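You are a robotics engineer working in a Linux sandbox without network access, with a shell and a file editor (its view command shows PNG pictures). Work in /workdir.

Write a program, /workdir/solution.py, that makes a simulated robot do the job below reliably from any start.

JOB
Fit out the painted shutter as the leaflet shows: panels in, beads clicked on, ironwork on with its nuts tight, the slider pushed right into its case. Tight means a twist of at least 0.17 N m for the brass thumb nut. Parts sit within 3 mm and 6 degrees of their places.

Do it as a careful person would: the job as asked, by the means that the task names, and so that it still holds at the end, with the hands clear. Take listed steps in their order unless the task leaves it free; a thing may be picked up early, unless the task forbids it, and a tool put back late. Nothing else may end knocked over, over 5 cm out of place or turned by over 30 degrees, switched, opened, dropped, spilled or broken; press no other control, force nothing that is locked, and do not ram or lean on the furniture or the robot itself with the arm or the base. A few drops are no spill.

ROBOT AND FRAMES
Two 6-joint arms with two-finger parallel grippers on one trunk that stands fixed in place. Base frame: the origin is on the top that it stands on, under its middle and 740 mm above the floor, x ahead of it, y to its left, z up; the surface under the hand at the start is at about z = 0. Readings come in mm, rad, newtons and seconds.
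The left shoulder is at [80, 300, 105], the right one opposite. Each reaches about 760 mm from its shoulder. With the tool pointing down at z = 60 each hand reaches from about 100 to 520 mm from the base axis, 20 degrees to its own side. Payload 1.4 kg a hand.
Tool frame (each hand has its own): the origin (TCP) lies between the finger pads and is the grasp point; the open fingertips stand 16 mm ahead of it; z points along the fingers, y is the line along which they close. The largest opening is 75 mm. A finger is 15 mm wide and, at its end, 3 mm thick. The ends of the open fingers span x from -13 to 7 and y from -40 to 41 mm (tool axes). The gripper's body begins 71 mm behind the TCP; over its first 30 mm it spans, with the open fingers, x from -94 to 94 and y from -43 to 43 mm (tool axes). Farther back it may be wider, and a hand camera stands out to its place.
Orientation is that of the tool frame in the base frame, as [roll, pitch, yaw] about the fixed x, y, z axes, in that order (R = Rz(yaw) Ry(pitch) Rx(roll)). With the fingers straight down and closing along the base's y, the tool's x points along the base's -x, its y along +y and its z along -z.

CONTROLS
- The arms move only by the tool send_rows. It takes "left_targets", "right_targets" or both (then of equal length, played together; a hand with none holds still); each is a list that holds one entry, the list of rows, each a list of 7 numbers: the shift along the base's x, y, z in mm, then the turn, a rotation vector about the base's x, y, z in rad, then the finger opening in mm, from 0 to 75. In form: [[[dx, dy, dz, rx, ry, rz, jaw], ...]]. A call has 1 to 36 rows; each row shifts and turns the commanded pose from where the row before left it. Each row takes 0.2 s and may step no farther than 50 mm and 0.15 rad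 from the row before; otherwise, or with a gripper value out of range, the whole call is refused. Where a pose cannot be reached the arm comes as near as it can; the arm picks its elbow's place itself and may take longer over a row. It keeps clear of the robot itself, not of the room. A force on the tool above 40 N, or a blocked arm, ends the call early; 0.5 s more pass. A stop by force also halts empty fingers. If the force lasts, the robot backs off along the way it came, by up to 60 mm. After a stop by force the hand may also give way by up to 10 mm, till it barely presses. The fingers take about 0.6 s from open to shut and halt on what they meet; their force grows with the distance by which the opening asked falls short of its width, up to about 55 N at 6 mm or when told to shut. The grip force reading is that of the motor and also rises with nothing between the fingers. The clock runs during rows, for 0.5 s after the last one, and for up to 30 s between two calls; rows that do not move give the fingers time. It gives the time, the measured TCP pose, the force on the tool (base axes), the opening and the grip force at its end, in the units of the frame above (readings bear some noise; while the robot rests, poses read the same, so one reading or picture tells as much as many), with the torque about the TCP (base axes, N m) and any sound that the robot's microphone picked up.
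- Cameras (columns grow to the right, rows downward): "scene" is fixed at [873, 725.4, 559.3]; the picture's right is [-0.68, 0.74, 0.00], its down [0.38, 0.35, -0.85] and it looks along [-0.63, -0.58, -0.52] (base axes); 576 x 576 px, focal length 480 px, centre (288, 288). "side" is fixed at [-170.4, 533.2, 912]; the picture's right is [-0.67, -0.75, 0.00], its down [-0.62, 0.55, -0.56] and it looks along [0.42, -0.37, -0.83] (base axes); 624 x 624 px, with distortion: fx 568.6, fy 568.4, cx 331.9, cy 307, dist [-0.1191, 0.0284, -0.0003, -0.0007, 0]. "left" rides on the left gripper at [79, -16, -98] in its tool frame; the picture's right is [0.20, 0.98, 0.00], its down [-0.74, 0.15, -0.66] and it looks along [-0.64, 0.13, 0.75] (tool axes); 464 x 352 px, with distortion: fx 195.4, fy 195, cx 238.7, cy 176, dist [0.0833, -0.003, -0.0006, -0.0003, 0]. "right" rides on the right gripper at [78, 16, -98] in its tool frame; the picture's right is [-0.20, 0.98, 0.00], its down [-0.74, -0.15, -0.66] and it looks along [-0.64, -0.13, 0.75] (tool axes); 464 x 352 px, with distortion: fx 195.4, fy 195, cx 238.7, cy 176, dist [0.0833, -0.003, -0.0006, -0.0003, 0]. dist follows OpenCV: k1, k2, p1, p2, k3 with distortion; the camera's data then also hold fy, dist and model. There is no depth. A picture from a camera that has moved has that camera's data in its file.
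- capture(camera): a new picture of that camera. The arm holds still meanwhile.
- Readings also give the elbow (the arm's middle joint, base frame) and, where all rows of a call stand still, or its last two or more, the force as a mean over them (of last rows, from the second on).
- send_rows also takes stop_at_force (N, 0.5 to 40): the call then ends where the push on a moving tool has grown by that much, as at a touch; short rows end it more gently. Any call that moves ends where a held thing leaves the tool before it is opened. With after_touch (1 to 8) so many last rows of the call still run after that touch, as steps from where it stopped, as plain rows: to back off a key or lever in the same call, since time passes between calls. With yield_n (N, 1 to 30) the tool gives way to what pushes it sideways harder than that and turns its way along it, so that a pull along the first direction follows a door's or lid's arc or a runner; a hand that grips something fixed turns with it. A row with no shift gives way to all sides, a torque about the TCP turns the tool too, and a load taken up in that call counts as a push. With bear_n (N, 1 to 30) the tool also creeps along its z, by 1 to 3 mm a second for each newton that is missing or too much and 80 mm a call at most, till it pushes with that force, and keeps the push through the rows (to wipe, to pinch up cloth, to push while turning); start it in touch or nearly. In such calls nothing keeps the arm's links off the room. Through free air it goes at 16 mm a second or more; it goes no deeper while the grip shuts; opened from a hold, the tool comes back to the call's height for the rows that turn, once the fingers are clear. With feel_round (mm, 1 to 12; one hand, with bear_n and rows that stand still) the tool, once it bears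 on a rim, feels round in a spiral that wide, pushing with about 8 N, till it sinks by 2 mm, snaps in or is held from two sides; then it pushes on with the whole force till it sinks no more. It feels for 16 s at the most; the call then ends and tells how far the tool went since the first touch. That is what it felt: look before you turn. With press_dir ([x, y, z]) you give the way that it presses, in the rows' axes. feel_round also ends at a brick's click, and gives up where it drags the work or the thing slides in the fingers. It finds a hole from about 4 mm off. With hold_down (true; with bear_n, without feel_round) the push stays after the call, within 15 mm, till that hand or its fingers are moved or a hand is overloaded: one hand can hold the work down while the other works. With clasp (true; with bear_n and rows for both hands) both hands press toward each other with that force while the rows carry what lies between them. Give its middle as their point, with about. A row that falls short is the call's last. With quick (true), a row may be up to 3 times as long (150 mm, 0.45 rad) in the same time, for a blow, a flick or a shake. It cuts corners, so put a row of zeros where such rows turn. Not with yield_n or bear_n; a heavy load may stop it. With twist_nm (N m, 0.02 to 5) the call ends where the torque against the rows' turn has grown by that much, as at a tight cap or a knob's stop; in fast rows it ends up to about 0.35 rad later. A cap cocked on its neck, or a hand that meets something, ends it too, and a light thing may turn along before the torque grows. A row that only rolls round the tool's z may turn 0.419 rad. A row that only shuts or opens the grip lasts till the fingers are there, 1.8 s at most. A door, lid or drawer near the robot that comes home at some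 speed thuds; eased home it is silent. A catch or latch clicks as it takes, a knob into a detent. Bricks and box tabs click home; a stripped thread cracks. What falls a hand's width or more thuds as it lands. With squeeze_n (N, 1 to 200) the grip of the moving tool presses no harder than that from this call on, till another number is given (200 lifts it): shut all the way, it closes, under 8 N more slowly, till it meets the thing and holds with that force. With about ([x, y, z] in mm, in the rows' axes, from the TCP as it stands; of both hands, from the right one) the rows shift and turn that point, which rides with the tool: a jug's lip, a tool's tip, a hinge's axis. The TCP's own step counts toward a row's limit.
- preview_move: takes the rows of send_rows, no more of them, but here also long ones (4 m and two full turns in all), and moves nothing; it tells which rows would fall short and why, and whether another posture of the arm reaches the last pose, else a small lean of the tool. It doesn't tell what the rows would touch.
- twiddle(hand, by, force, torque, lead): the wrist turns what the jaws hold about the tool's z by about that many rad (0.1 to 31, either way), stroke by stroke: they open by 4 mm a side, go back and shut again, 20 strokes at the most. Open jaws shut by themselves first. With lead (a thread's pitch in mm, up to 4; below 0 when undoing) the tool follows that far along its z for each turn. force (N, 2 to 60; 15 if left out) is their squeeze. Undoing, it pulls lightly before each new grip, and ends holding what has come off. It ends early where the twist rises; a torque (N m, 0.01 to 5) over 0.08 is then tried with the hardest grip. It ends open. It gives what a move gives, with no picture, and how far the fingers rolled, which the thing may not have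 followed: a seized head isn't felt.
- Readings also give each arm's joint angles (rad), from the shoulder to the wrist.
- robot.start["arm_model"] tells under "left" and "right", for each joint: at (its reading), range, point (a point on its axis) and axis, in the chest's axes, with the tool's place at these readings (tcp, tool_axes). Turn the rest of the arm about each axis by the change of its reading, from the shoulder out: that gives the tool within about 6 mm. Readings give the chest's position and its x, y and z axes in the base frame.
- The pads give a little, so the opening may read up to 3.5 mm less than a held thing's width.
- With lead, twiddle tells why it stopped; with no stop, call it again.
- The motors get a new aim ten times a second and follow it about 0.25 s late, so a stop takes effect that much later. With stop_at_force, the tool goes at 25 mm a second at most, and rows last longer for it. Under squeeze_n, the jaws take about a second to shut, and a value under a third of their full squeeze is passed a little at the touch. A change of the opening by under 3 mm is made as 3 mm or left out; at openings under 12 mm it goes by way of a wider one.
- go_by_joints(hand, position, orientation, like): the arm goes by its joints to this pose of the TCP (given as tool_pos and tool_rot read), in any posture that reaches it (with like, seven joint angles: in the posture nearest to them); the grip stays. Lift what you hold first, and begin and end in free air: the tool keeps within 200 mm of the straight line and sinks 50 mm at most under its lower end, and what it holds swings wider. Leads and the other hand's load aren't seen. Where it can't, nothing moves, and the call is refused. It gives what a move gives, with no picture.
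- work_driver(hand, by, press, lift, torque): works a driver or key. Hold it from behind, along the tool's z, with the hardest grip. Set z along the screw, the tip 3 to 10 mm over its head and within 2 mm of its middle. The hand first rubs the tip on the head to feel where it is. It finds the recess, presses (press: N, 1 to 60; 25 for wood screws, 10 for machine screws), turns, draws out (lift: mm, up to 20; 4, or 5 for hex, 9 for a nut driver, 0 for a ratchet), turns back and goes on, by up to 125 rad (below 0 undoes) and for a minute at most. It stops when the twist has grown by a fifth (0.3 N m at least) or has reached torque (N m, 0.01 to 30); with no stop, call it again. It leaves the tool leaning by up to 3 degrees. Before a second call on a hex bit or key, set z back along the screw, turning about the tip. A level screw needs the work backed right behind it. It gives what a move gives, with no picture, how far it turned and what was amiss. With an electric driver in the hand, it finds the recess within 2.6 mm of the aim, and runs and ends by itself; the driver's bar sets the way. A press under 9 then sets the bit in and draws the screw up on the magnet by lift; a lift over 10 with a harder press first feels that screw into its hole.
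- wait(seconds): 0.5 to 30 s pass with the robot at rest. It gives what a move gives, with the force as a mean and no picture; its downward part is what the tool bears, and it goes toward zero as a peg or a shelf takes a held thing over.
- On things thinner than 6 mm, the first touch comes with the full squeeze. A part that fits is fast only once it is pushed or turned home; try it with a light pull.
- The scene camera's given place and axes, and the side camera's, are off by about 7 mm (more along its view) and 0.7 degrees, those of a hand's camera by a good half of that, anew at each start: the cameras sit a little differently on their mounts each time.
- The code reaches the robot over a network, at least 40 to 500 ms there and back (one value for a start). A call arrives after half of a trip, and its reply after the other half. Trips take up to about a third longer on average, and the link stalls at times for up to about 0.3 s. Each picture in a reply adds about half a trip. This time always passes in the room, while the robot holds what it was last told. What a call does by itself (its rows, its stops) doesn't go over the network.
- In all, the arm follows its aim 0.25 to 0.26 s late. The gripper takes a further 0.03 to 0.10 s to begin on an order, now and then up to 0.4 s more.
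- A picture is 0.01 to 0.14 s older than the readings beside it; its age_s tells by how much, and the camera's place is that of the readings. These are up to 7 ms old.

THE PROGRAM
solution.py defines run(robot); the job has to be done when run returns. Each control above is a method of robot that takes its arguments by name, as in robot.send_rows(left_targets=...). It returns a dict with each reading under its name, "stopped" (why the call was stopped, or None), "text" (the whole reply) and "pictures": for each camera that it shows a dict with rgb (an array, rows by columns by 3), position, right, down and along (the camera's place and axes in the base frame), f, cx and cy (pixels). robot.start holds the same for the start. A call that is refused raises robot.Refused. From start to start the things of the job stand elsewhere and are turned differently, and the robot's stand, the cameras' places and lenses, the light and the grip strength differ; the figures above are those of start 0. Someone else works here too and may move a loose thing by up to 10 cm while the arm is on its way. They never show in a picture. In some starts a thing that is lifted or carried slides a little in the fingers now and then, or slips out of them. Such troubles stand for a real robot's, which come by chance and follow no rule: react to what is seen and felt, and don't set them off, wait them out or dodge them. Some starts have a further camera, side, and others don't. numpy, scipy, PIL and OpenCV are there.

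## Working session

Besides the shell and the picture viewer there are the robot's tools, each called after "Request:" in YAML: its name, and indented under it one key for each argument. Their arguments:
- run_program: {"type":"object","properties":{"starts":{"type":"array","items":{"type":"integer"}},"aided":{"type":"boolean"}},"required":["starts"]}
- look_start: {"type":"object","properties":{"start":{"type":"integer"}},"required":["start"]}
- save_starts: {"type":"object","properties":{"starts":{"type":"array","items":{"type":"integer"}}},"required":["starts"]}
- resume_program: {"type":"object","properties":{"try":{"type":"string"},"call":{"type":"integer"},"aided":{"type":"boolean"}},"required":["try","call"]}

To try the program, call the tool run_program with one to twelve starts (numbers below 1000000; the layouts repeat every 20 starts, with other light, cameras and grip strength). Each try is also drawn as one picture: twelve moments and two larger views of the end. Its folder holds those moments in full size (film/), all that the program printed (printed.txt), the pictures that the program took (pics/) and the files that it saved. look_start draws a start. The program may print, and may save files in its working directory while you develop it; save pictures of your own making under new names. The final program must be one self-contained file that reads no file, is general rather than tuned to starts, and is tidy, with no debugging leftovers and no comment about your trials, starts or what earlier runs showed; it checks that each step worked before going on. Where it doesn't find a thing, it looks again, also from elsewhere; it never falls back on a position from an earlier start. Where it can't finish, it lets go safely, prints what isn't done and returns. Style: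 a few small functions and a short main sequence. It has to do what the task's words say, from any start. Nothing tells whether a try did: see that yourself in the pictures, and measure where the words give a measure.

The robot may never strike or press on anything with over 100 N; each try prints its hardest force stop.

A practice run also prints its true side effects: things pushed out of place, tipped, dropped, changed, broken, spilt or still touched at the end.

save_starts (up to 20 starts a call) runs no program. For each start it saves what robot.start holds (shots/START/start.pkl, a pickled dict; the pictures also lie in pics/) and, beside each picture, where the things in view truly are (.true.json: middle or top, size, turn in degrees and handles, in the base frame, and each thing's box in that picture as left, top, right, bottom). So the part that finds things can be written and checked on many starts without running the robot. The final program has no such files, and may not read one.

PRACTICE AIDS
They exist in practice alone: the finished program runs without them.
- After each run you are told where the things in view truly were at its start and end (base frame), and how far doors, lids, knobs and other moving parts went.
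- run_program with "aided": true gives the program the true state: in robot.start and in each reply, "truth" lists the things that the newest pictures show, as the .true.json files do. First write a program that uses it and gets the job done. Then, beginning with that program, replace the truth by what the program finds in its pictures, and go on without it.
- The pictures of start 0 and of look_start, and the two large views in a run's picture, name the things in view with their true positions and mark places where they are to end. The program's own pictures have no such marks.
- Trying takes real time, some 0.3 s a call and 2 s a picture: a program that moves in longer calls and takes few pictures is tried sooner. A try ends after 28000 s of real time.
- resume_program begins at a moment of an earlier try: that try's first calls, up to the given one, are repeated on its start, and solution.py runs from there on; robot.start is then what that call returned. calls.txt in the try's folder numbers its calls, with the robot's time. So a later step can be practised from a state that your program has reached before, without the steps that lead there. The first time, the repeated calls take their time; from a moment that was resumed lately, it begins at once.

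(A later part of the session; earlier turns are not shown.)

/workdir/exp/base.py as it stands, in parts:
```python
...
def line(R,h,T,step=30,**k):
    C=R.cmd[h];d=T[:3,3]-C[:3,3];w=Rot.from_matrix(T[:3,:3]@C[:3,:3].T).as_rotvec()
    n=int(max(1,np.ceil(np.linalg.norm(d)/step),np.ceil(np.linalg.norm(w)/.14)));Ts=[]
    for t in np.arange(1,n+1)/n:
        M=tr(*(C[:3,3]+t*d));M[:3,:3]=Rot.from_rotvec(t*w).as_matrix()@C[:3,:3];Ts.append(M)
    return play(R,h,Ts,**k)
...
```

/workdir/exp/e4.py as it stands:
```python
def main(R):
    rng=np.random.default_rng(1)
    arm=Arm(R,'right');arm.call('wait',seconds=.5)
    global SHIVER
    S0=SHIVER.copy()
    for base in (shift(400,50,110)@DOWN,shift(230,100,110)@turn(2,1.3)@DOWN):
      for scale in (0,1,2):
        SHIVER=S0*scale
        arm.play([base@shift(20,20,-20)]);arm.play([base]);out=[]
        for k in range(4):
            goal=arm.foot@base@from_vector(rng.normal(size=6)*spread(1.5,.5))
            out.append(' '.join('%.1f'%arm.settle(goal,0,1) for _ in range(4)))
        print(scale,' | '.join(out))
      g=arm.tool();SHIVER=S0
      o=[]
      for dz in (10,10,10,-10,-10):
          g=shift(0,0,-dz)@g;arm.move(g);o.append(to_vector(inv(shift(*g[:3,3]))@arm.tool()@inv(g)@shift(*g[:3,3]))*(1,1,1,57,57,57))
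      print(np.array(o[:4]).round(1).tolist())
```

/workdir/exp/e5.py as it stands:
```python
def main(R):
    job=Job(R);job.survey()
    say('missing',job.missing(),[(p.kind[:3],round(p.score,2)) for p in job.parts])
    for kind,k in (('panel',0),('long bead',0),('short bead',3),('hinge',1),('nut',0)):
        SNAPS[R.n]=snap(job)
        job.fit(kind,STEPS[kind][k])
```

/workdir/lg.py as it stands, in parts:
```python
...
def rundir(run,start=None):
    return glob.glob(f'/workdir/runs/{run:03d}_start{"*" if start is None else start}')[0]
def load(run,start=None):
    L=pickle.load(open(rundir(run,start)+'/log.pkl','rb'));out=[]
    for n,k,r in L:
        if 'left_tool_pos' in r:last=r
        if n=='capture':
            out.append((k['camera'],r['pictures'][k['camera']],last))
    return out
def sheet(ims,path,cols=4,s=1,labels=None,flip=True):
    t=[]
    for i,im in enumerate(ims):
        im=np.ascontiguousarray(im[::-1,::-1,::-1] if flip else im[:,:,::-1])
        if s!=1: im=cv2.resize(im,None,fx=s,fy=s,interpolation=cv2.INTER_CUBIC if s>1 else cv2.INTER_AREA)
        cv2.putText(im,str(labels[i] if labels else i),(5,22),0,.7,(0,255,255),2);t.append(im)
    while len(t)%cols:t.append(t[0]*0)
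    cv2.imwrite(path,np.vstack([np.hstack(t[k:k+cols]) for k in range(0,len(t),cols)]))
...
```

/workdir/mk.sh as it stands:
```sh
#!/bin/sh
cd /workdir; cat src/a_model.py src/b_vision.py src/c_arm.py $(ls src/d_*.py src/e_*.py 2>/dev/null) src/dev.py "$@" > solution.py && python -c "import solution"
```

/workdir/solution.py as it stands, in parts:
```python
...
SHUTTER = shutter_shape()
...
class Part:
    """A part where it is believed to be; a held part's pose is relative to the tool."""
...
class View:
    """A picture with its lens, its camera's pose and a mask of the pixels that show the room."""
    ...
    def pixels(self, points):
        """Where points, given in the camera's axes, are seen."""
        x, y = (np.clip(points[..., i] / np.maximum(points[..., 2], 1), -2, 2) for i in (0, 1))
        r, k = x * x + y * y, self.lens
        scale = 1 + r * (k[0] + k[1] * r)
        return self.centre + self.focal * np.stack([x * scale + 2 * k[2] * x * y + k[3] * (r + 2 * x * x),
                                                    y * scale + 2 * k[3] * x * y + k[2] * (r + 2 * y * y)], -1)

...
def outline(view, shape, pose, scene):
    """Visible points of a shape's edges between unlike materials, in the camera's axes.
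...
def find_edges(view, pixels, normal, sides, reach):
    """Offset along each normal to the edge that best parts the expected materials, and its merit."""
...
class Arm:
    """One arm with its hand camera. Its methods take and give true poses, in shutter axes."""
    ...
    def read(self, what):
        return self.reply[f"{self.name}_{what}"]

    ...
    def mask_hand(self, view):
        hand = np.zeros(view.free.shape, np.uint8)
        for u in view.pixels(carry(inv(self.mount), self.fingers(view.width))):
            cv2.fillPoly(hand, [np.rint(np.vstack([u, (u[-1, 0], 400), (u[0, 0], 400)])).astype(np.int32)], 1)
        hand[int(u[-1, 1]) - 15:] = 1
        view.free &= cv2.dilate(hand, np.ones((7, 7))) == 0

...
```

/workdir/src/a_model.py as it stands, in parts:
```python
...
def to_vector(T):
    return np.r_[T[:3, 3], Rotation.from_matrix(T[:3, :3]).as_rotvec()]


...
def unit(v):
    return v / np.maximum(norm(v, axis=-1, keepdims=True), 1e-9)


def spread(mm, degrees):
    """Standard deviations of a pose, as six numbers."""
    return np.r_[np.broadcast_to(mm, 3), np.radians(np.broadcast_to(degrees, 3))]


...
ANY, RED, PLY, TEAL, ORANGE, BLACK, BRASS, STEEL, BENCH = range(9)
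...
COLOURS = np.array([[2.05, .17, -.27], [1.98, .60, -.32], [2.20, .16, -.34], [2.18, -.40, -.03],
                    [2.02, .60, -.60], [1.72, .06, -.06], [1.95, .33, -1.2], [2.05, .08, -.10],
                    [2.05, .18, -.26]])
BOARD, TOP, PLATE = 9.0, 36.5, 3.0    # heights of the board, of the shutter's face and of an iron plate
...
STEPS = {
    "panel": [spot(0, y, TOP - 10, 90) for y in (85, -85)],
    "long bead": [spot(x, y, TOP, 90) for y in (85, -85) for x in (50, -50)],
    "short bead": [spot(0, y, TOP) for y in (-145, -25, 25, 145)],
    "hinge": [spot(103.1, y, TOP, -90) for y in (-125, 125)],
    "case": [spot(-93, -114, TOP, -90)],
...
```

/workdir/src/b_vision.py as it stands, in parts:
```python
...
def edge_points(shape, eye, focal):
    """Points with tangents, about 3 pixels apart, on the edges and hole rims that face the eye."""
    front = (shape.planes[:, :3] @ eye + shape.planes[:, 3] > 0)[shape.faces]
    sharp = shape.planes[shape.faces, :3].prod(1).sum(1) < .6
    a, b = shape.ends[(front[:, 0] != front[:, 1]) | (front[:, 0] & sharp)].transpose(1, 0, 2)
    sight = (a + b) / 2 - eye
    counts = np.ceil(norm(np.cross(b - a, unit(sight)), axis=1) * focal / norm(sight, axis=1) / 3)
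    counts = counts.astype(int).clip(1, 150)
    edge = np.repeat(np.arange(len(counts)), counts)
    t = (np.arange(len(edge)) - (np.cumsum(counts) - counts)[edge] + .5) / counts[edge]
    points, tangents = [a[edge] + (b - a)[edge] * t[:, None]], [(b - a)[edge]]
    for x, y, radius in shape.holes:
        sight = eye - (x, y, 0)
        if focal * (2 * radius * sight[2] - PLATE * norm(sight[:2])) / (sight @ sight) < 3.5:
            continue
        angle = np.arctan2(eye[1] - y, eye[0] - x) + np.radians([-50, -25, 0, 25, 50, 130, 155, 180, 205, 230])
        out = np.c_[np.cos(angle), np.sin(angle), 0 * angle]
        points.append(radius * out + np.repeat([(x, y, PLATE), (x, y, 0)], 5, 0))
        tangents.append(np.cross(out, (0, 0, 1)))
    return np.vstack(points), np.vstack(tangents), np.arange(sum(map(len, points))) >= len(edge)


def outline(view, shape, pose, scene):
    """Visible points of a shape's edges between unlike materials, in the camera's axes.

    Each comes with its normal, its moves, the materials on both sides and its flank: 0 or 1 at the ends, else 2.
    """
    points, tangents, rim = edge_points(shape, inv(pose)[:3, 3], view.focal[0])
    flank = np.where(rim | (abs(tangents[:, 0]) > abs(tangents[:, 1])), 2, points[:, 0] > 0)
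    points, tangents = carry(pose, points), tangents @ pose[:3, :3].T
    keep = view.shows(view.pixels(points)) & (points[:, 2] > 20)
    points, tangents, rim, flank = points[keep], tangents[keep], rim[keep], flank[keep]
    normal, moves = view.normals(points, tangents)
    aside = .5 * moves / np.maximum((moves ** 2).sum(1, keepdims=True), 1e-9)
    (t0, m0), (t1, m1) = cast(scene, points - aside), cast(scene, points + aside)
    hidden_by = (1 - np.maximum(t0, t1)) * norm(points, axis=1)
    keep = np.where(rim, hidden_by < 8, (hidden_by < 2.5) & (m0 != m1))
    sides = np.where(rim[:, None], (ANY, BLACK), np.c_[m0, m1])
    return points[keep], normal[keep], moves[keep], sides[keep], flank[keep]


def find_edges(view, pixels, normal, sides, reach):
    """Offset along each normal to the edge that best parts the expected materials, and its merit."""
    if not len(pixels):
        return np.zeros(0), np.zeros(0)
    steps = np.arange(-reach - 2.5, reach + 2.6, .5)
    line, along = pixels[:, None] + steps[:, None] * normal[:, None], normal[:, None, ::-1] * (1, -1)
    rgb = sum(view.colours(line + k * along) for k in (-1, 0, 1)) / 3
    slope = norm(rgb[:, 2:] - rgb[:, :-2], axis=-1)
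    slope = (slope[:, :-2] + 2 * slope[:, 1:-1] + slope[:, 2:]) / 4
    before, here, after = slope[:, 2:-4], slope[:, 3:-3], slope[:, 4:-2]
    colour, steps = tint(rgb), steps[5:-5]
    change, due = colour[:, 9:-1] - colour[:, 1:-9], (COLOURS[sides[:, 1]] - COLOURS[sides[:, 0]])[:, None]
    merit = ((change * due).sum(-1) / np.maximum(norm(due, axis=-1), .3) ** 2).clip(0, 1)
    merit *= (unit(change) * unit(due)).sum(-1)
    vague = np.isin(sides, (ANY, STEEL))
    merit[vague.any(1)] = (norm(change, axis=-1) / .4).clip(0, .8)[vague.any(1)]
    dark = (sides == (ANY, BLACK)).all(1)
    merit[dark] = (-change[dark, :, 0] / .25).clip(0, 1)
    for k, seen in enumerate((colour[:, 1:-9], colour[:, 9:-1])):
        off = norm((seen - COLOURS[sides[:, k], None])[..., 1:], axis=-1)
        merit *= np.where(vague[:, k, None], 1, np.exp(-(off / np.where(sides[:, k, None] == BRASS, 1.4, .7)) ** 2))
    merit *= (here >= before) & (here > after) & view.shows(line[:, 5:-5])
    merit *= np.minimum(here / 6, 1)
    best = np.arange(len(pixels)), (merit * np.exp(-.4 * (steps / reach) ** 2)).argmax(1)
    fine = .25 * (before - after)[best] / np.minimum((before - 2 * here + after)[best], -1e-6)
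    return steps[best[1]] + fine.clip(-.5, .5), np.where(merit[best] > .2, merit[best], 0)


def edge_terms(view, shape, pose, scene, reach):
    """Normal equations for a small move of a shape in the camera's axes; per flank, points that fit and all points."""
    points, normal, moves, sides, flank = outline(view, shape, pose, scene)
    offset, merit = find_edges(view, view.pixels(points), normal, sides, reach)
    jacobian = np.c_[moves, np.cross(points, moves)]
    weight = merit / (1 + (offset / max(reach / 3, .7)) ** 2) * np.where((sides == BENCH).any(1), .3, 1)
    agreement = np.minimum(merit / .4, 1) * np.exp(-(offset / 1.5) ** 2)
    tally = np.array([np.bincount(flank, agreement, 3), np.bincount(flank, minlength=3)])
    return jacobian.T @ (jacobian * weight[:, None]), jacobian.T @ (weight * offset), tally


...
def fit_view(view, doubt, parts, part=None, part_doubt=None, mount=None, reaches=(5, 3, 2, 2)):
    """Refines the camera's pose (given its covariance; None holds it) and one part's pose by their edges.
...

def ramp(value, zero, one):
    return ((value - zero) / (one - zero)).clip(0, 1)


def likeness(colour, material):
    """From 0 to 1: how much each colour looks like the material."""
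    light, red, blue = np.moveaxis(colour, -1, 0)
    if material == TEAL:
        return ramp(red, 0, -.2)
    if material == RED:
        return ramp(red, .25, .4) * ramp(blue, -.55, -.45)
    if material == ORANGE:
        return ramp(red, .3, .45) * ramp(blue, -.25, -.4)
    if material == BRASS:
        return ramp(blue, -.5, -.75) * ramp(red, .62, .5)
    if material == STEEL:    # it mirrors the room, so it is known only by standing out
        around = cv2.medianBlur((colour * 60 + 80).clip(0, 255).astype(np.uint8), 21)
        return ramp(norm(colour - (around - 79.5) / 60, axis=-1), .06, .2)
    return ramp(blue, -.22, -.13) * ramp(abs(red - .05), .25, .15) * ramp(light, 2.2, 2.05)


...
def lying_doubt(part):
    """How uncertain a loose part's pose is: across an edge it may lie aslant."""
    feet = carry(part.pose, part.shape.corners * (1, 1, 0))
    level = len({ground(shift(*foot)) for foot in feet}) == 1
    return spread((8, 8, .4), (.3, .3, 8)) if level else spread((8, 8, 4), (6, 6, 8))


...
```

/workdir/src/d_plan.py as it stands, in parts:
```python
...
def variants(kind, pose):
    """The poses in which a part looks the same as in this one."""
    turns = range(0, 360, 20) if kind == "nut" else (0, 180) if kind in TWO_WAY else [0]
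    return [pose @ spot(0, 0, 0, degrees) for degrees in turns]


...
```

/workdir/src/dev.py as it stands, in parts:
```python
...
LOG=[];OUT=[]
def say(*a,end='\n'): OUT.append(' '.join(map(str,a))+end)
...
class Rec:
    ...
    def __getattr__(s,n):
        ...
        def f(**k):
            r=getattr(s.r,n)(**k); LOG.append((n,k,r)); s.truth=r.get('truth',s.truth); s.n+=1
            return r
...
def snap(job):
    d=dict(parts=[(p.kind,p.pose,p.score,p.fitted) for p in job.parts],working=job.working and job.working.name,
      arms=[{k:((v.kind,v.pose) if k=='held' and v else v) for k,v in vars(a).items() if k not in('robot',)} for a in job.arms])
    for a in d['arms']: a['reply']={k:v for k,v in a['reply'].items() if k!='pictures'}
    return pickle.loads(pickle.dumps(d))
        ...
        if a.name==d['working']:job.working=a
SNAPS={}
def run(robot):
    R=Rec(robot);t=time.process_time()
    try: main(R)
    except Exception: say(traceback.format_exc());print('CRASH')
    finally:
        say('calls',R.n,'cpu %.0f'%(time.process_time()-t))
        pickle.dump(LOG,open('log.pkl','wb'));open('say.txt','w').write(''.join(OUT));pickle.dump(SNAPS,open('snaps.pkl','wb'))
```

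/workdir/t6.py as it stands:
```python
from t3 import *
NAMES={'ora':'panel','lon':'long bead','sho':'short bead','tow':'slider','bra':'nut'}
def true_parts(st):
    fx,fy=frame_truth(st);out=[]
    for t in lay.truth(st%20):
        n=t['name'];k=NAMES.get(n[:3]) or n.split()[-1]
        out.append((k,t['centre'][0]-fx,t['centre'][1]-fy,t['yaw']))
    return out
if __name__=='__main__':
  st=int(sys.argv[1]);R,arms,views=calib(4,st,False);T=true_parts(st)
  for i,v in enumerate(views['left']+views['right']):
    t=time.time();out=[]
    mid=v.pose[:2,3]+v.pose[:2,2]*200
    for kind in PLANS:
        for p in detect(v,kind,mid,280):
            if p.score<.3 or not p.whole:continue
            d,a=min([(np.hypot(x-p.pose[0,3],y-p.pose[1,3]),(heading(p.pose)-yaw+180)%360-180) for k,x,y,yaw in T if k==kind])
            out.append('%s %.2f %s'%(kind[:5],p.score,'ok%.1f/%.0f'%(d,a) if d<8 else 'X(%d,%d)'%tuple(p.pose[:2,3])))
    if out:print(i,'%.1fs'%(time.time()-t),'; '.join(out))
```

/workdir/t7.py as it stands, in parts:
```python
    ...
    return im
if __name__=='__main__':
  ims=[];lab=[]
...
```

```bash
cd /workdir && ls -l --time-style=full-iso runs/00[456]*/{solution.py,log.pkl,film.png} exp/e4.py exp/e5.py src/d_plan.py lg.py| awk '{print $7,$9}'; ls -l --time-style=full-iso runs/006_start4/pics | awk '{print $7,$9}' | grep png | sed -n '1p;10p;20p;40p'; cat runs/006_start4/calls.txt | sed -n '1,28p;175,198p' | tr '\n' ';'; nproc
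```

```text
12:39:16.423892141 exp/e4.py
12:47:08.308373475 exp/e5.py
12:25:56.970987567 lg.py
00:00:00.000000000 runs/004_start0/film.png
12:25:29.802986574 runs/004_start0/log.pkl
12:24:22.828779814 runs/004_start0/solution.py
00:00:00.000000000 runs/004_start11/film.png
12:25:26.178986442 runs/004_start11/log.pkl
12:24:22.954450066 runs/004_start11/solution.py
00:00:00.000000000 runs/004_start5/film.png
12:25:28.258986518 runs/004_start5/log.pkl
12:24:23.090122218 runs/004_start5/solution.py
00:00:00.000000000 runs/005_start1/film.png
12:42:57.315024860 runs/005_start1/log.pkl
12:39:51.373521658 runs/005_start1/solution.py
00:00:00.000000000 runs/005_start2/film.png
12:42:38.603307030 runs/005_start2/log.pkl
12:39:51.580253296 runs/005_start2/solution.py
00:00:00.000000000 runs/005_start3/film.png
12:42:55.271024785 runs/005_start3/log.pkl
12:39:51.346010550 runs/005_start3/solution.py
00:00:00.000000000 runs/006_start4/film.png
13:09:35.487083272 runs/006_start4/log.pkl
12:47:24.444855283 runs/006_start4/solution.py
12:44:29.282053373 src/d_plan.py
00:00:00.000000000 000_left.png
00:00:00.000000000 015_left.png
00:00:00.000000000 049_left.png
00:00:00.000000000 134_left.png
1 2.6 s send_rows;2 4.4 s send_rows;3 4.6 s capture;4 6.8 s send_rows;5 6.9 s capture;6 9.0 s send_rows;7 9.1 s capture;8 10.8 s send_rows;9 10.9 s capture;10 13.3 s send_rows;11 13.4 s capture;12 16.1 s send_rows;13 16.2 s capture;14 34.0 s send_rows;15 36.0 s send_rows;16 36.1 s capture;17 38.4 s send_rows;18 38.5 s capture;19 40.6 s send_rows;20 40.6 s capture;21 42.3 s send_rows;22 42.4 s capture;23 45.1 s send_rows;24 45.2 s capture;25 47.9 s send_rows;26 47.9 s capture;27 64.2 s send_rows;28 70.5 s send_rows;175 296.8 s send_rows;176 297.8 s send_rows;177 298.8 s send_rows;178 299.8 s send_rows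;179 299.9 s capture;180 302.2 s send_rows;181 302.3 s capture;182 303.5 s send_rows;183 304.5 s send_rows;184 304.6 s capture;185 305.9 s send_rows;186 306.0 s capture;187 307.2 s send_rows;188 308.3 s send_rows;189 309.8 s send_rows;190 326.9 s send_rows;191 327.0 s capture;192 389.1 s twiddle;193 450.8 s twiddle;194 495.3 s twiddle;195 496.3 s send_rows;196 497.5 s send_rows;197 498.7 s send_rows;198 498.8 s capture;2
```

View /workdir/runs/006_start4/film.png

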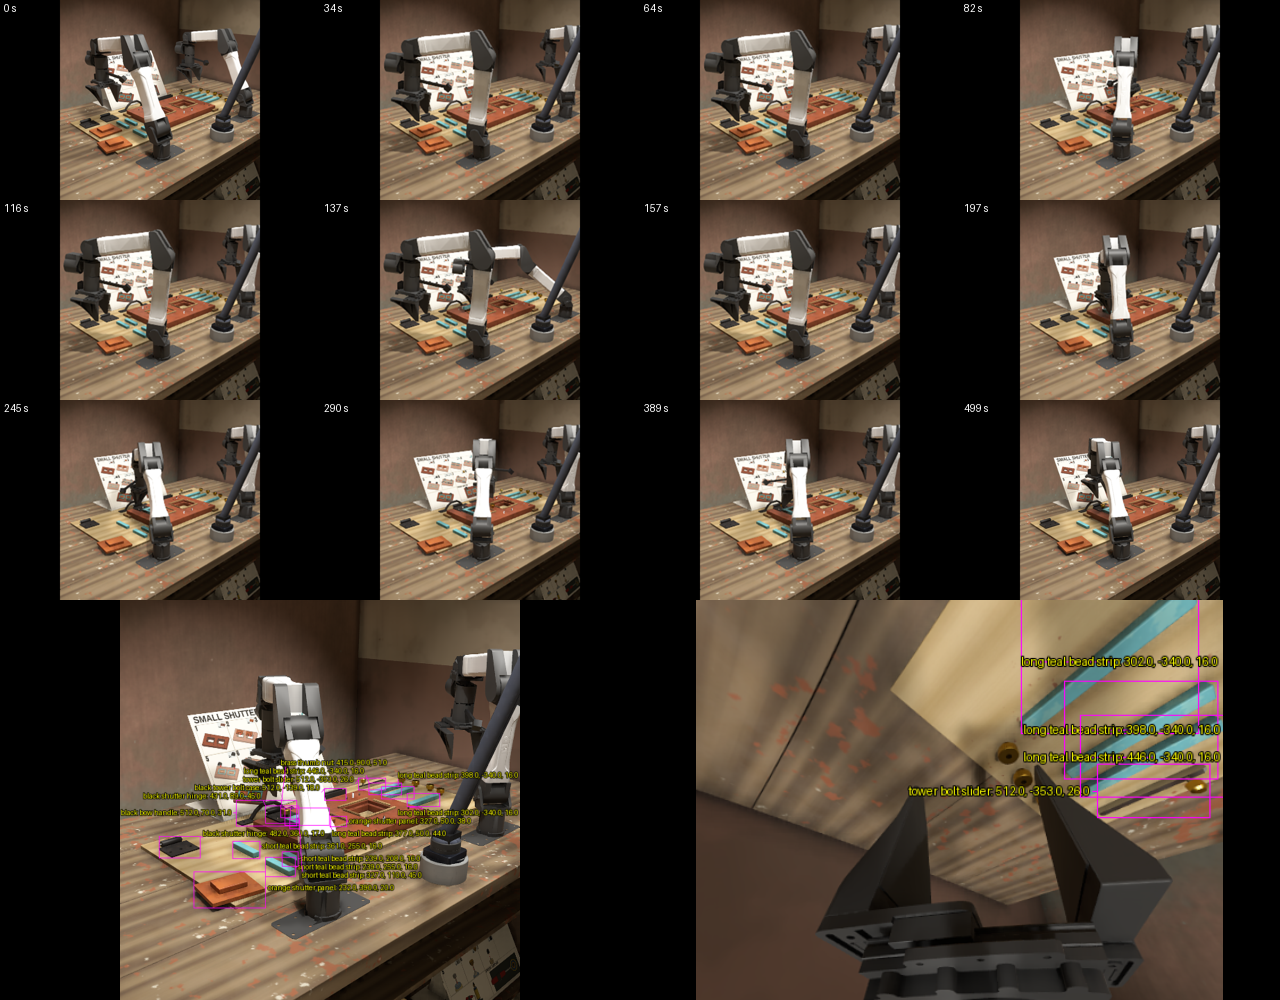

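```bash
cd /workdir
python - <<'E'
s=open('/workdir/src/dev.py').read()
s=s.replace("r=getattr(s.r,n)(**k); LOG.append((n,k,r));","t=time.time();r=getattr(s.r,n)(**k); r['wall']=time.time()-t; LOG.append((n,k,r));")
s=s.replace("SNAPS={}\n","""SNAPS={};LOOKS=[]
_learn=Arm.learn
def learn(arm,view,parts,**k):
    p=k.get('part');before=p and p.pose.copy();pose0=view.pose.copy()
    a=_learn(arm,view,parts,**k)
    LOOKS.append(dict(n=view.n,arm=arm.name,pose=view.pose.copy(),pose0=pose0,mount=arm.mount,width=view.width,agreement=a,held='mount' in k,before=before,
        part=p and (p.kind,p.pose.copy(),p.score),parts=[(q.kind,q.pose.copy(),q.fitted) for q in parts if q is not p]))
    return a
Arm.learn=learn
_capture=Arm.capture
def capture(arm):
    v=_capture(arm);v.n=getattr(arm.robot,'n',0);return v
Arm.capture=capture
""")
s=s.replace("pickle.dump(SNAPS,open('snaps.pkl','wb'))","pickle.dump(SNAPS,open('snaps.pkl','wb'));pickle.dump(LOOKS,open('looks.pkl','wb'))")
open('/workdir/src/dev.py','w').write(s)
E
./mk.sh exp/e5.py
mkdir -p tmp && cd tmp && python - <<'E'
import sys,pickle;sys.path.insert(0,'/workdir')
import solution
L=pickle.load(open('/workdir/runs/006_start4/log.pkl','rb'))
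class P:
    Refused=Exception
    def __init__(s):s.start=L[0][2];s.i=0
    def __getattr__(s,n):
        def f(**k):
            s.i+=1;assert L[s.i][0]==n;return L[s.i][2]
        return f
solution.run(P())
E
tail -1 say.txt; cp looks.pkl ../runs/006_start4/; cd ..
cat > rp.py <<'E'
from off import *
class Run:
    def __init__(s,run,st=None):
        s.d=lg.rundir(run,st);s.L=pickle.load(open(s.d+'/log.pkl','rb'));s.K={k['n']:k for k in pickle.load(open(s.d+'/looks.pkl','rb'))}
    def get(s,n):
        k=s.K[n];v=View(s.L[n][2]['pictures'][k['arm']]);v.pose=k['pose'].copy();v.width=k['width']
        arm=Arm.__new__(Arm);arm.mount=k['mount'];arm.side=1 if k['arm']=='left' else -1;arm.mask_hand(v)
        parts=[]
        for kind,pose,f in k['parts']:
            parts.append(Part(kind,pose));parts[-1].fitted=f
        p=k['part'] and Part(*k['part'])
        return v,parts,p,(k['mount'] if k['held'] else None)
    def index(s):
        print(' '.join('%d:%s%s%.2f'%(n,k['part'][0][:2],'H' if k['held'] else '',k['part'][2]) for n,k in s.K.items() if k['part']))
def detail(v,parts,p,mount,S=2,w=None,size=(620,470),gam=.65,dots=True):
    back=inv(v.pose);scene=[(SHUTTER,back)]+[(q.shape,back@q.pose) for q in parts];which=[0]+[i+1 for i,q in enumerate(parts) if q.fitted]
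    c=v.centre
    if p:
        scene.append((p.shape,(back if mount is None else inv(mount))@p.pose));which.append(len(scene)-1)
        if w:c=v.pixels(scene[-1][1][:3,3])
    S=size[0]/(w or 464);M=np.array([[S,0,size[0]/2-S*c[0]],[0,S,size[1]/2-S*c[1]]])
    im=cv2.warpAffine((255*(v.rgb/255)**gam*(.75+.25*v.free[...,None])).astype(np.uint8),M,size,flags=cv2.INTER_CUBIC)
    for i in which if dots else []:
        pts,nrm,mv,sides,fl=outline(v,*scene[i],scene);u=v.pixels(pts);off,mer=find_edges(v,u,nrm,sides,2)
        for q,o,m,n in zip(u,off,mer,nrm):
            a=tuple(np.rint(M@np.r_[q,1]).astype(int));own=p and i==len(scene)-1
            cv2.circle(im,a,1,((0,255,0) if own else (0,160,255)) if m>.35 else (255,255,0) if m>0 else (255,0,255),-1)
            if m>0 and abs(o)>.7:cv2.line(im,a,tuple(np.rint(M@np.r_[q+o*n,1]).astype(int)),(255,255,255))
    return im
def show(r,ns,path='v/a.png',cols=3,**k):
    lg.sheet([detail(*r.get(n),**k) for n in ns],path,cols=cols,labels=ns)
if __name__=='__main__':
    r=Run(int(sys.argv[1]),int(sys.argv[2]))
    if len(sys.argv)>3: show(r,[int(a) for a in sys.argv[3].split(',')],w=int(sys.argv[4]) if len(sys.argv)>4 else None)
    else: r.index()
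E
python rp.py 6 4
```

```text
calls 198 cpu 53
29:pa0.51 31:pa0.60 38:paH0.34 40:paH0.22 43:paH0.13 46:paH0.19 49:paH0.23 54:pa0.13 57:lo0.34 59:lo0.29 66:loH0.51 69:loH0.21 71:loH0.69 75:loH0.22 78:loH0.43 82:lo0.55 85:sh0.83 87:sh0.68 94:shH0.52 96:shH0.57 98:shH0.47 103:shH0.49 110:shH0.78 114:sh0.63 116:hi0.60 118:hi0.55 124:hiH0.30 126:hiH0.22 129:hiH0.16 134:hiH0.11 141:hiH0.06 146:hi0.16 149:nu0.68 151:nu0.82 157:nuH0.74 159:nuH0.85 165:nu0.88 168:nu0.68 170:nu0.73 179:nuH0.57 181:nuH0.74 184:nuH0.65 186:nuH0.63 191:nuH0.63 198:nu0.67
```

```bash
cd /workdir && python rp.py 6 4 29,46,54,59,75,103,134,146,186
```

```text
(no output)
```

View /workdir/v/a.png

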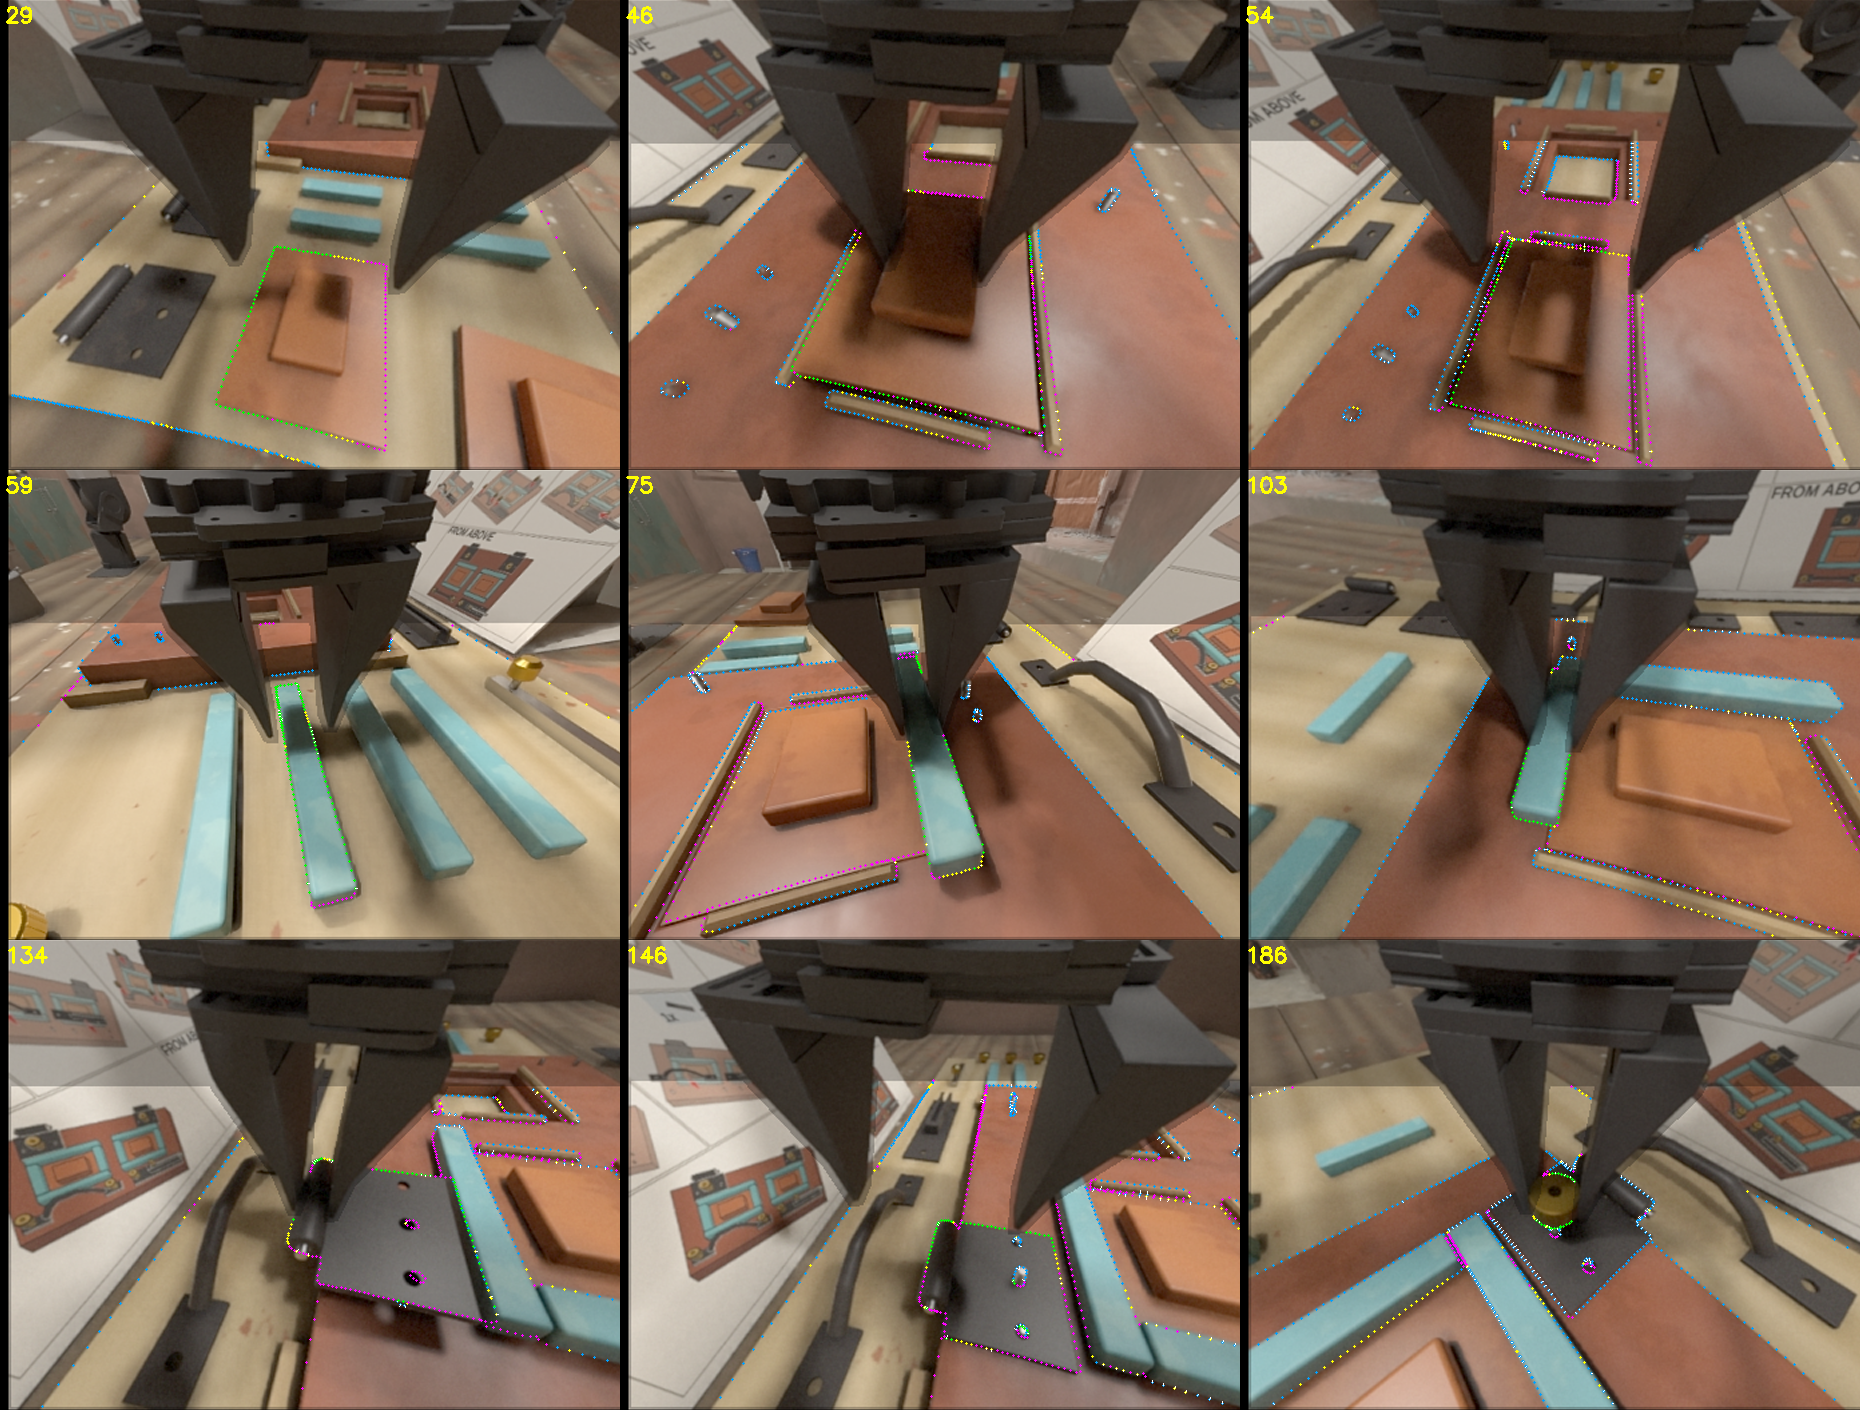

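```bash
cd /workdir && python - <<'E'
s=open('src/b_vision.py').read()
a=s.index("    merit = ((change * due).sum(-1)");b=s.index("    merit *= (here >= before)")
s=s[:a]+'''    size, vague = norm(change, axis=-1), np.isin(sides, (ANY, STEEL))
    merit = (unit(change) * unit(due)).sum(-1) * (.6 * ramp(size, 0, .12) + .4 * ramp(size, 0, .4))
    for k, seen in enumerate((colour[:, 1:-9], colour[:, 9:-1])):
        off = norm((seen - COLOURS[sides[:, k], None])[..., 1:], axis=-1)
        merit *= np.exp(-(off / np.where(sides[:, k, None] == BRASS, 1.4, .7)) ** 2)
    merit = np.where(vague.any(1)[:, None], .7 * ramp(size, 0, .25), np.maximum(merit, .4 * ramp(size, 0, .15)))
    merit = np.where((sides == (ANY, BLACK)).all(1)[:, None], ramp(change[..., 0], 0, -.25), merit)
'''+s[b:]
s=s.replace("merit *= np.minimum(here / 6, 1)","merit *= ramp(here, 1, 5)")
s=s.replace("np.minimum(merit / .4, 1)","ramp(merit, 0, .45)")
s=s.replace("np.radians([-50, -25, 0, 25, 50, 130, 155, 180, 205, 230])","np.radians(range(-75, 76, 25))")
s=s.replace("points.append(radius * out + np.repeat([(x, y, PLATE), (x, y, 0)], 5, 0))","points.append(radius * out + (x, y, PLATE))")
s=s.replace("sides = np.where(rim[:, None], (ANY, BLACK), np.c_[m0, m1])","sides = np.where(rim[:, None], ANY, np.c_[m0, m1])")
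s=s.replace("keep = np.where(rim, hidden_by < 8, (hidden_by < 2.5) & (m0 != m1))","keep = (hidden_by < 2.5) & (rim | (m0 != m1))")
r=s[s.index('def ramp'):s.index('def likeness')];s=s.replace(r,'')
open('src/b_vision.py','w').write(s)
s=open('src/a_model.py').read()
s=s.replace("def spread(",r+"def spread(");open('src/a_model.py','w').write(s)
E
cat >> rp.py <<'E'
def refit(r,n,nominal=True):
    v,parts,p,m=r.get(n);k=r.K[n]
    if nominal:
        for q in parts:
            if q.fitted:q.pose=min((x for pl in STEPS[q.kind] for x in variants(q.kind,pl)),key=lambda x:norm(to_vector(inv(x)@q.pose)*(1,1,1,50,50,50)))
    p.pose=k['before'].copy()
    d=spread((2.5,.7,1.5),(2,3,2)) if m is not None else spread(2,3) if p.pose[2,3]>20 else lying_doubt(p)
    _,a=fit_view(v,np.diag(spread(1.2,.3)**2),parts,p,d,m,(8,5,3,2,2))
    return v,parts,p,m,a
E
cat > t9.py <<'E'
from rp import *
r=Run(6,4);ims=[];ns=[29,46,54,59,75,103,134,146,186]
for n in r.K:
    if r.K[n]['part'] is None:continue
    v,parts,p,m,a=refit(r,n);print('%d:%.2f/%.2f'%(n,p.score,a),end=' ')
    if n in ns:ims.append(detail(v,parts,p,m,w=330))
lg.sheet(ims,'v/a.png',cols=3,labels=ns)
E
python t9.py; python t6.py 0 | cut -c1-250 | sed -n '1,4p;7,12p'
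```

```text
29:0.87/0.85 31:0.92/0.76 38:0.48/0.83 40:0.83/0.83 43:0.80/0.74 46:0.58/0.83 49:0.49/0.76 54:0.69/0.77 57:0.76/0.79 59:0.77/0.71 66:0.45/0.72 69:0.82/0.81 71:0.52/0.83 75:0.46/0.79 78:0.81/0.72 82:0.82/0.83 85:0.87/0.79 87:0.82/0.76 94:0.80/0.79 96:0.80/0.83 98:0.86/0.84 103:0.86/0.82 110:0.86/0.81 114:0.83/0.84 116:0.83/0.69 118:0.73/0.54 124:0.69/0.61 126:0.66/0.73 129:0.62/0.74 134:0.55/0.72 141:0.62/0.73 146:0.69/0.79 149:0.74/0.78 151:0.83/0.75 157:0.84/0.77 159:0.88/0.72 165:0.88/0.77 168:0.82/0.77 170:0.75/0.72 179:0.81/0.77 181:0.81/0.71 184:0.72/0.70 186:0.75/0.67 191:0.77/0.66 198:0.70/0.80 1 2.7s panel 0.94 ok0.6/-0; hinge 0.85 ok1.7/-0; hinge 0.84 ok2.0/-0; hinge 0.77 ok1.8/92; hinge 0.73 ok3.1/92; hinge 0.45 ok4.5/-180; hinge 0.44 ok1.1/-90; hinge 0.43 ok0.3/-94
2 2.2s long  0.42 X(87,330); short 0.61 ok0.3/90; hinge 0.84 ok1.2/-0; hinge 0.50 X(170,-53); hinge 0.49 ok4.3/91; hinge 0.47 X(198,-131); hinge 0.45 X(170,-90); hinge 0.43 X(199,-57); hinge 0.40 ok5.0/-91; hinge 0.40 ok3.0/179; hinge 0.40 X(196,-56)
3 2.9s long  0.89 ok0.5/-180; long  0.89 ok0.1/-180; long  0.89 ok0.7/-180; short 0.56 X(71,-315); short 0.51 X(-24,-315); short 0.50 X(23,-314); short 0.47 X(23,-277); short 0.46 X(-24,-277); hinge 0.65 X(171,-57); hinge 0.52 X(191,-58); hinge 0.52 
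4 2.1s handl 0.72 ok0.6/180
7 2.4s panel 0.94 ok0.1/-1; long  0.47 X(47,288); long  0.43 X(86,330); long  0.41 X(-151,284); long  0.37 X(4,242); long  0.35 X(-59,242); short 0.86 ok0.5/90; short 0.85 ok0.5/90; short 0.83 ok2.3/87; short 0.71 ok0.1/90; hinge 0.85 ok2.4/-0; hinge
8 2.5s panel 0.94 ok0.7/-0; long  0.39 X(-149,282); long  0.32 X(87,330); short 0.92 ok0.3/90; short 0.91 ok0.5/90; short 0.82 ok0.3/90; hinge 0.85 ok1.3/0; hinge 0.78 ok2.7/1; hinge 0.77 ok3.0/92; hinge 0.65 ok2.3/91; hinge 0.49 ok4.5/-86; hinge 0.4
9 2.3s hinge 0.39 X(-264,298); hinge 0.31 X(-263,299)
11 2.0s nut 0.83 X(143,-417); nut 0.82 X(87,-418); nut 0.73 X(32,-418); slide 0.77 ok0.5/-0
12 2.5s long  0.91 ok0.2/-180; long  0.88 ok0.3/-180; long  0.81 ok0.4/180; short 0.31 X(71,-276); hinge 0.46 X(172,-152); hinge 0.44 X(171,-58); hinge 0.44 X(164,-151); hinge 0.42 X(196,-151); hinge 0.40 X(171,-64); hinge 0.39 X(172,-150); hinge 0.3
13 2.5s panel 0.44 X(-82,124); hinge 0.52 X(178,-150); hinge 0.52 X(177,-150); hinge 0.44 X(192,-151); hinge 0.39 X(193,-150); hinge 0.38 X(192,-108); hinge 0.38 X(177,-109); hinge 0.36 X(177,-107); hinge 0.34 X(193,-108); hinge 0.32 X(175,-107); hin
```

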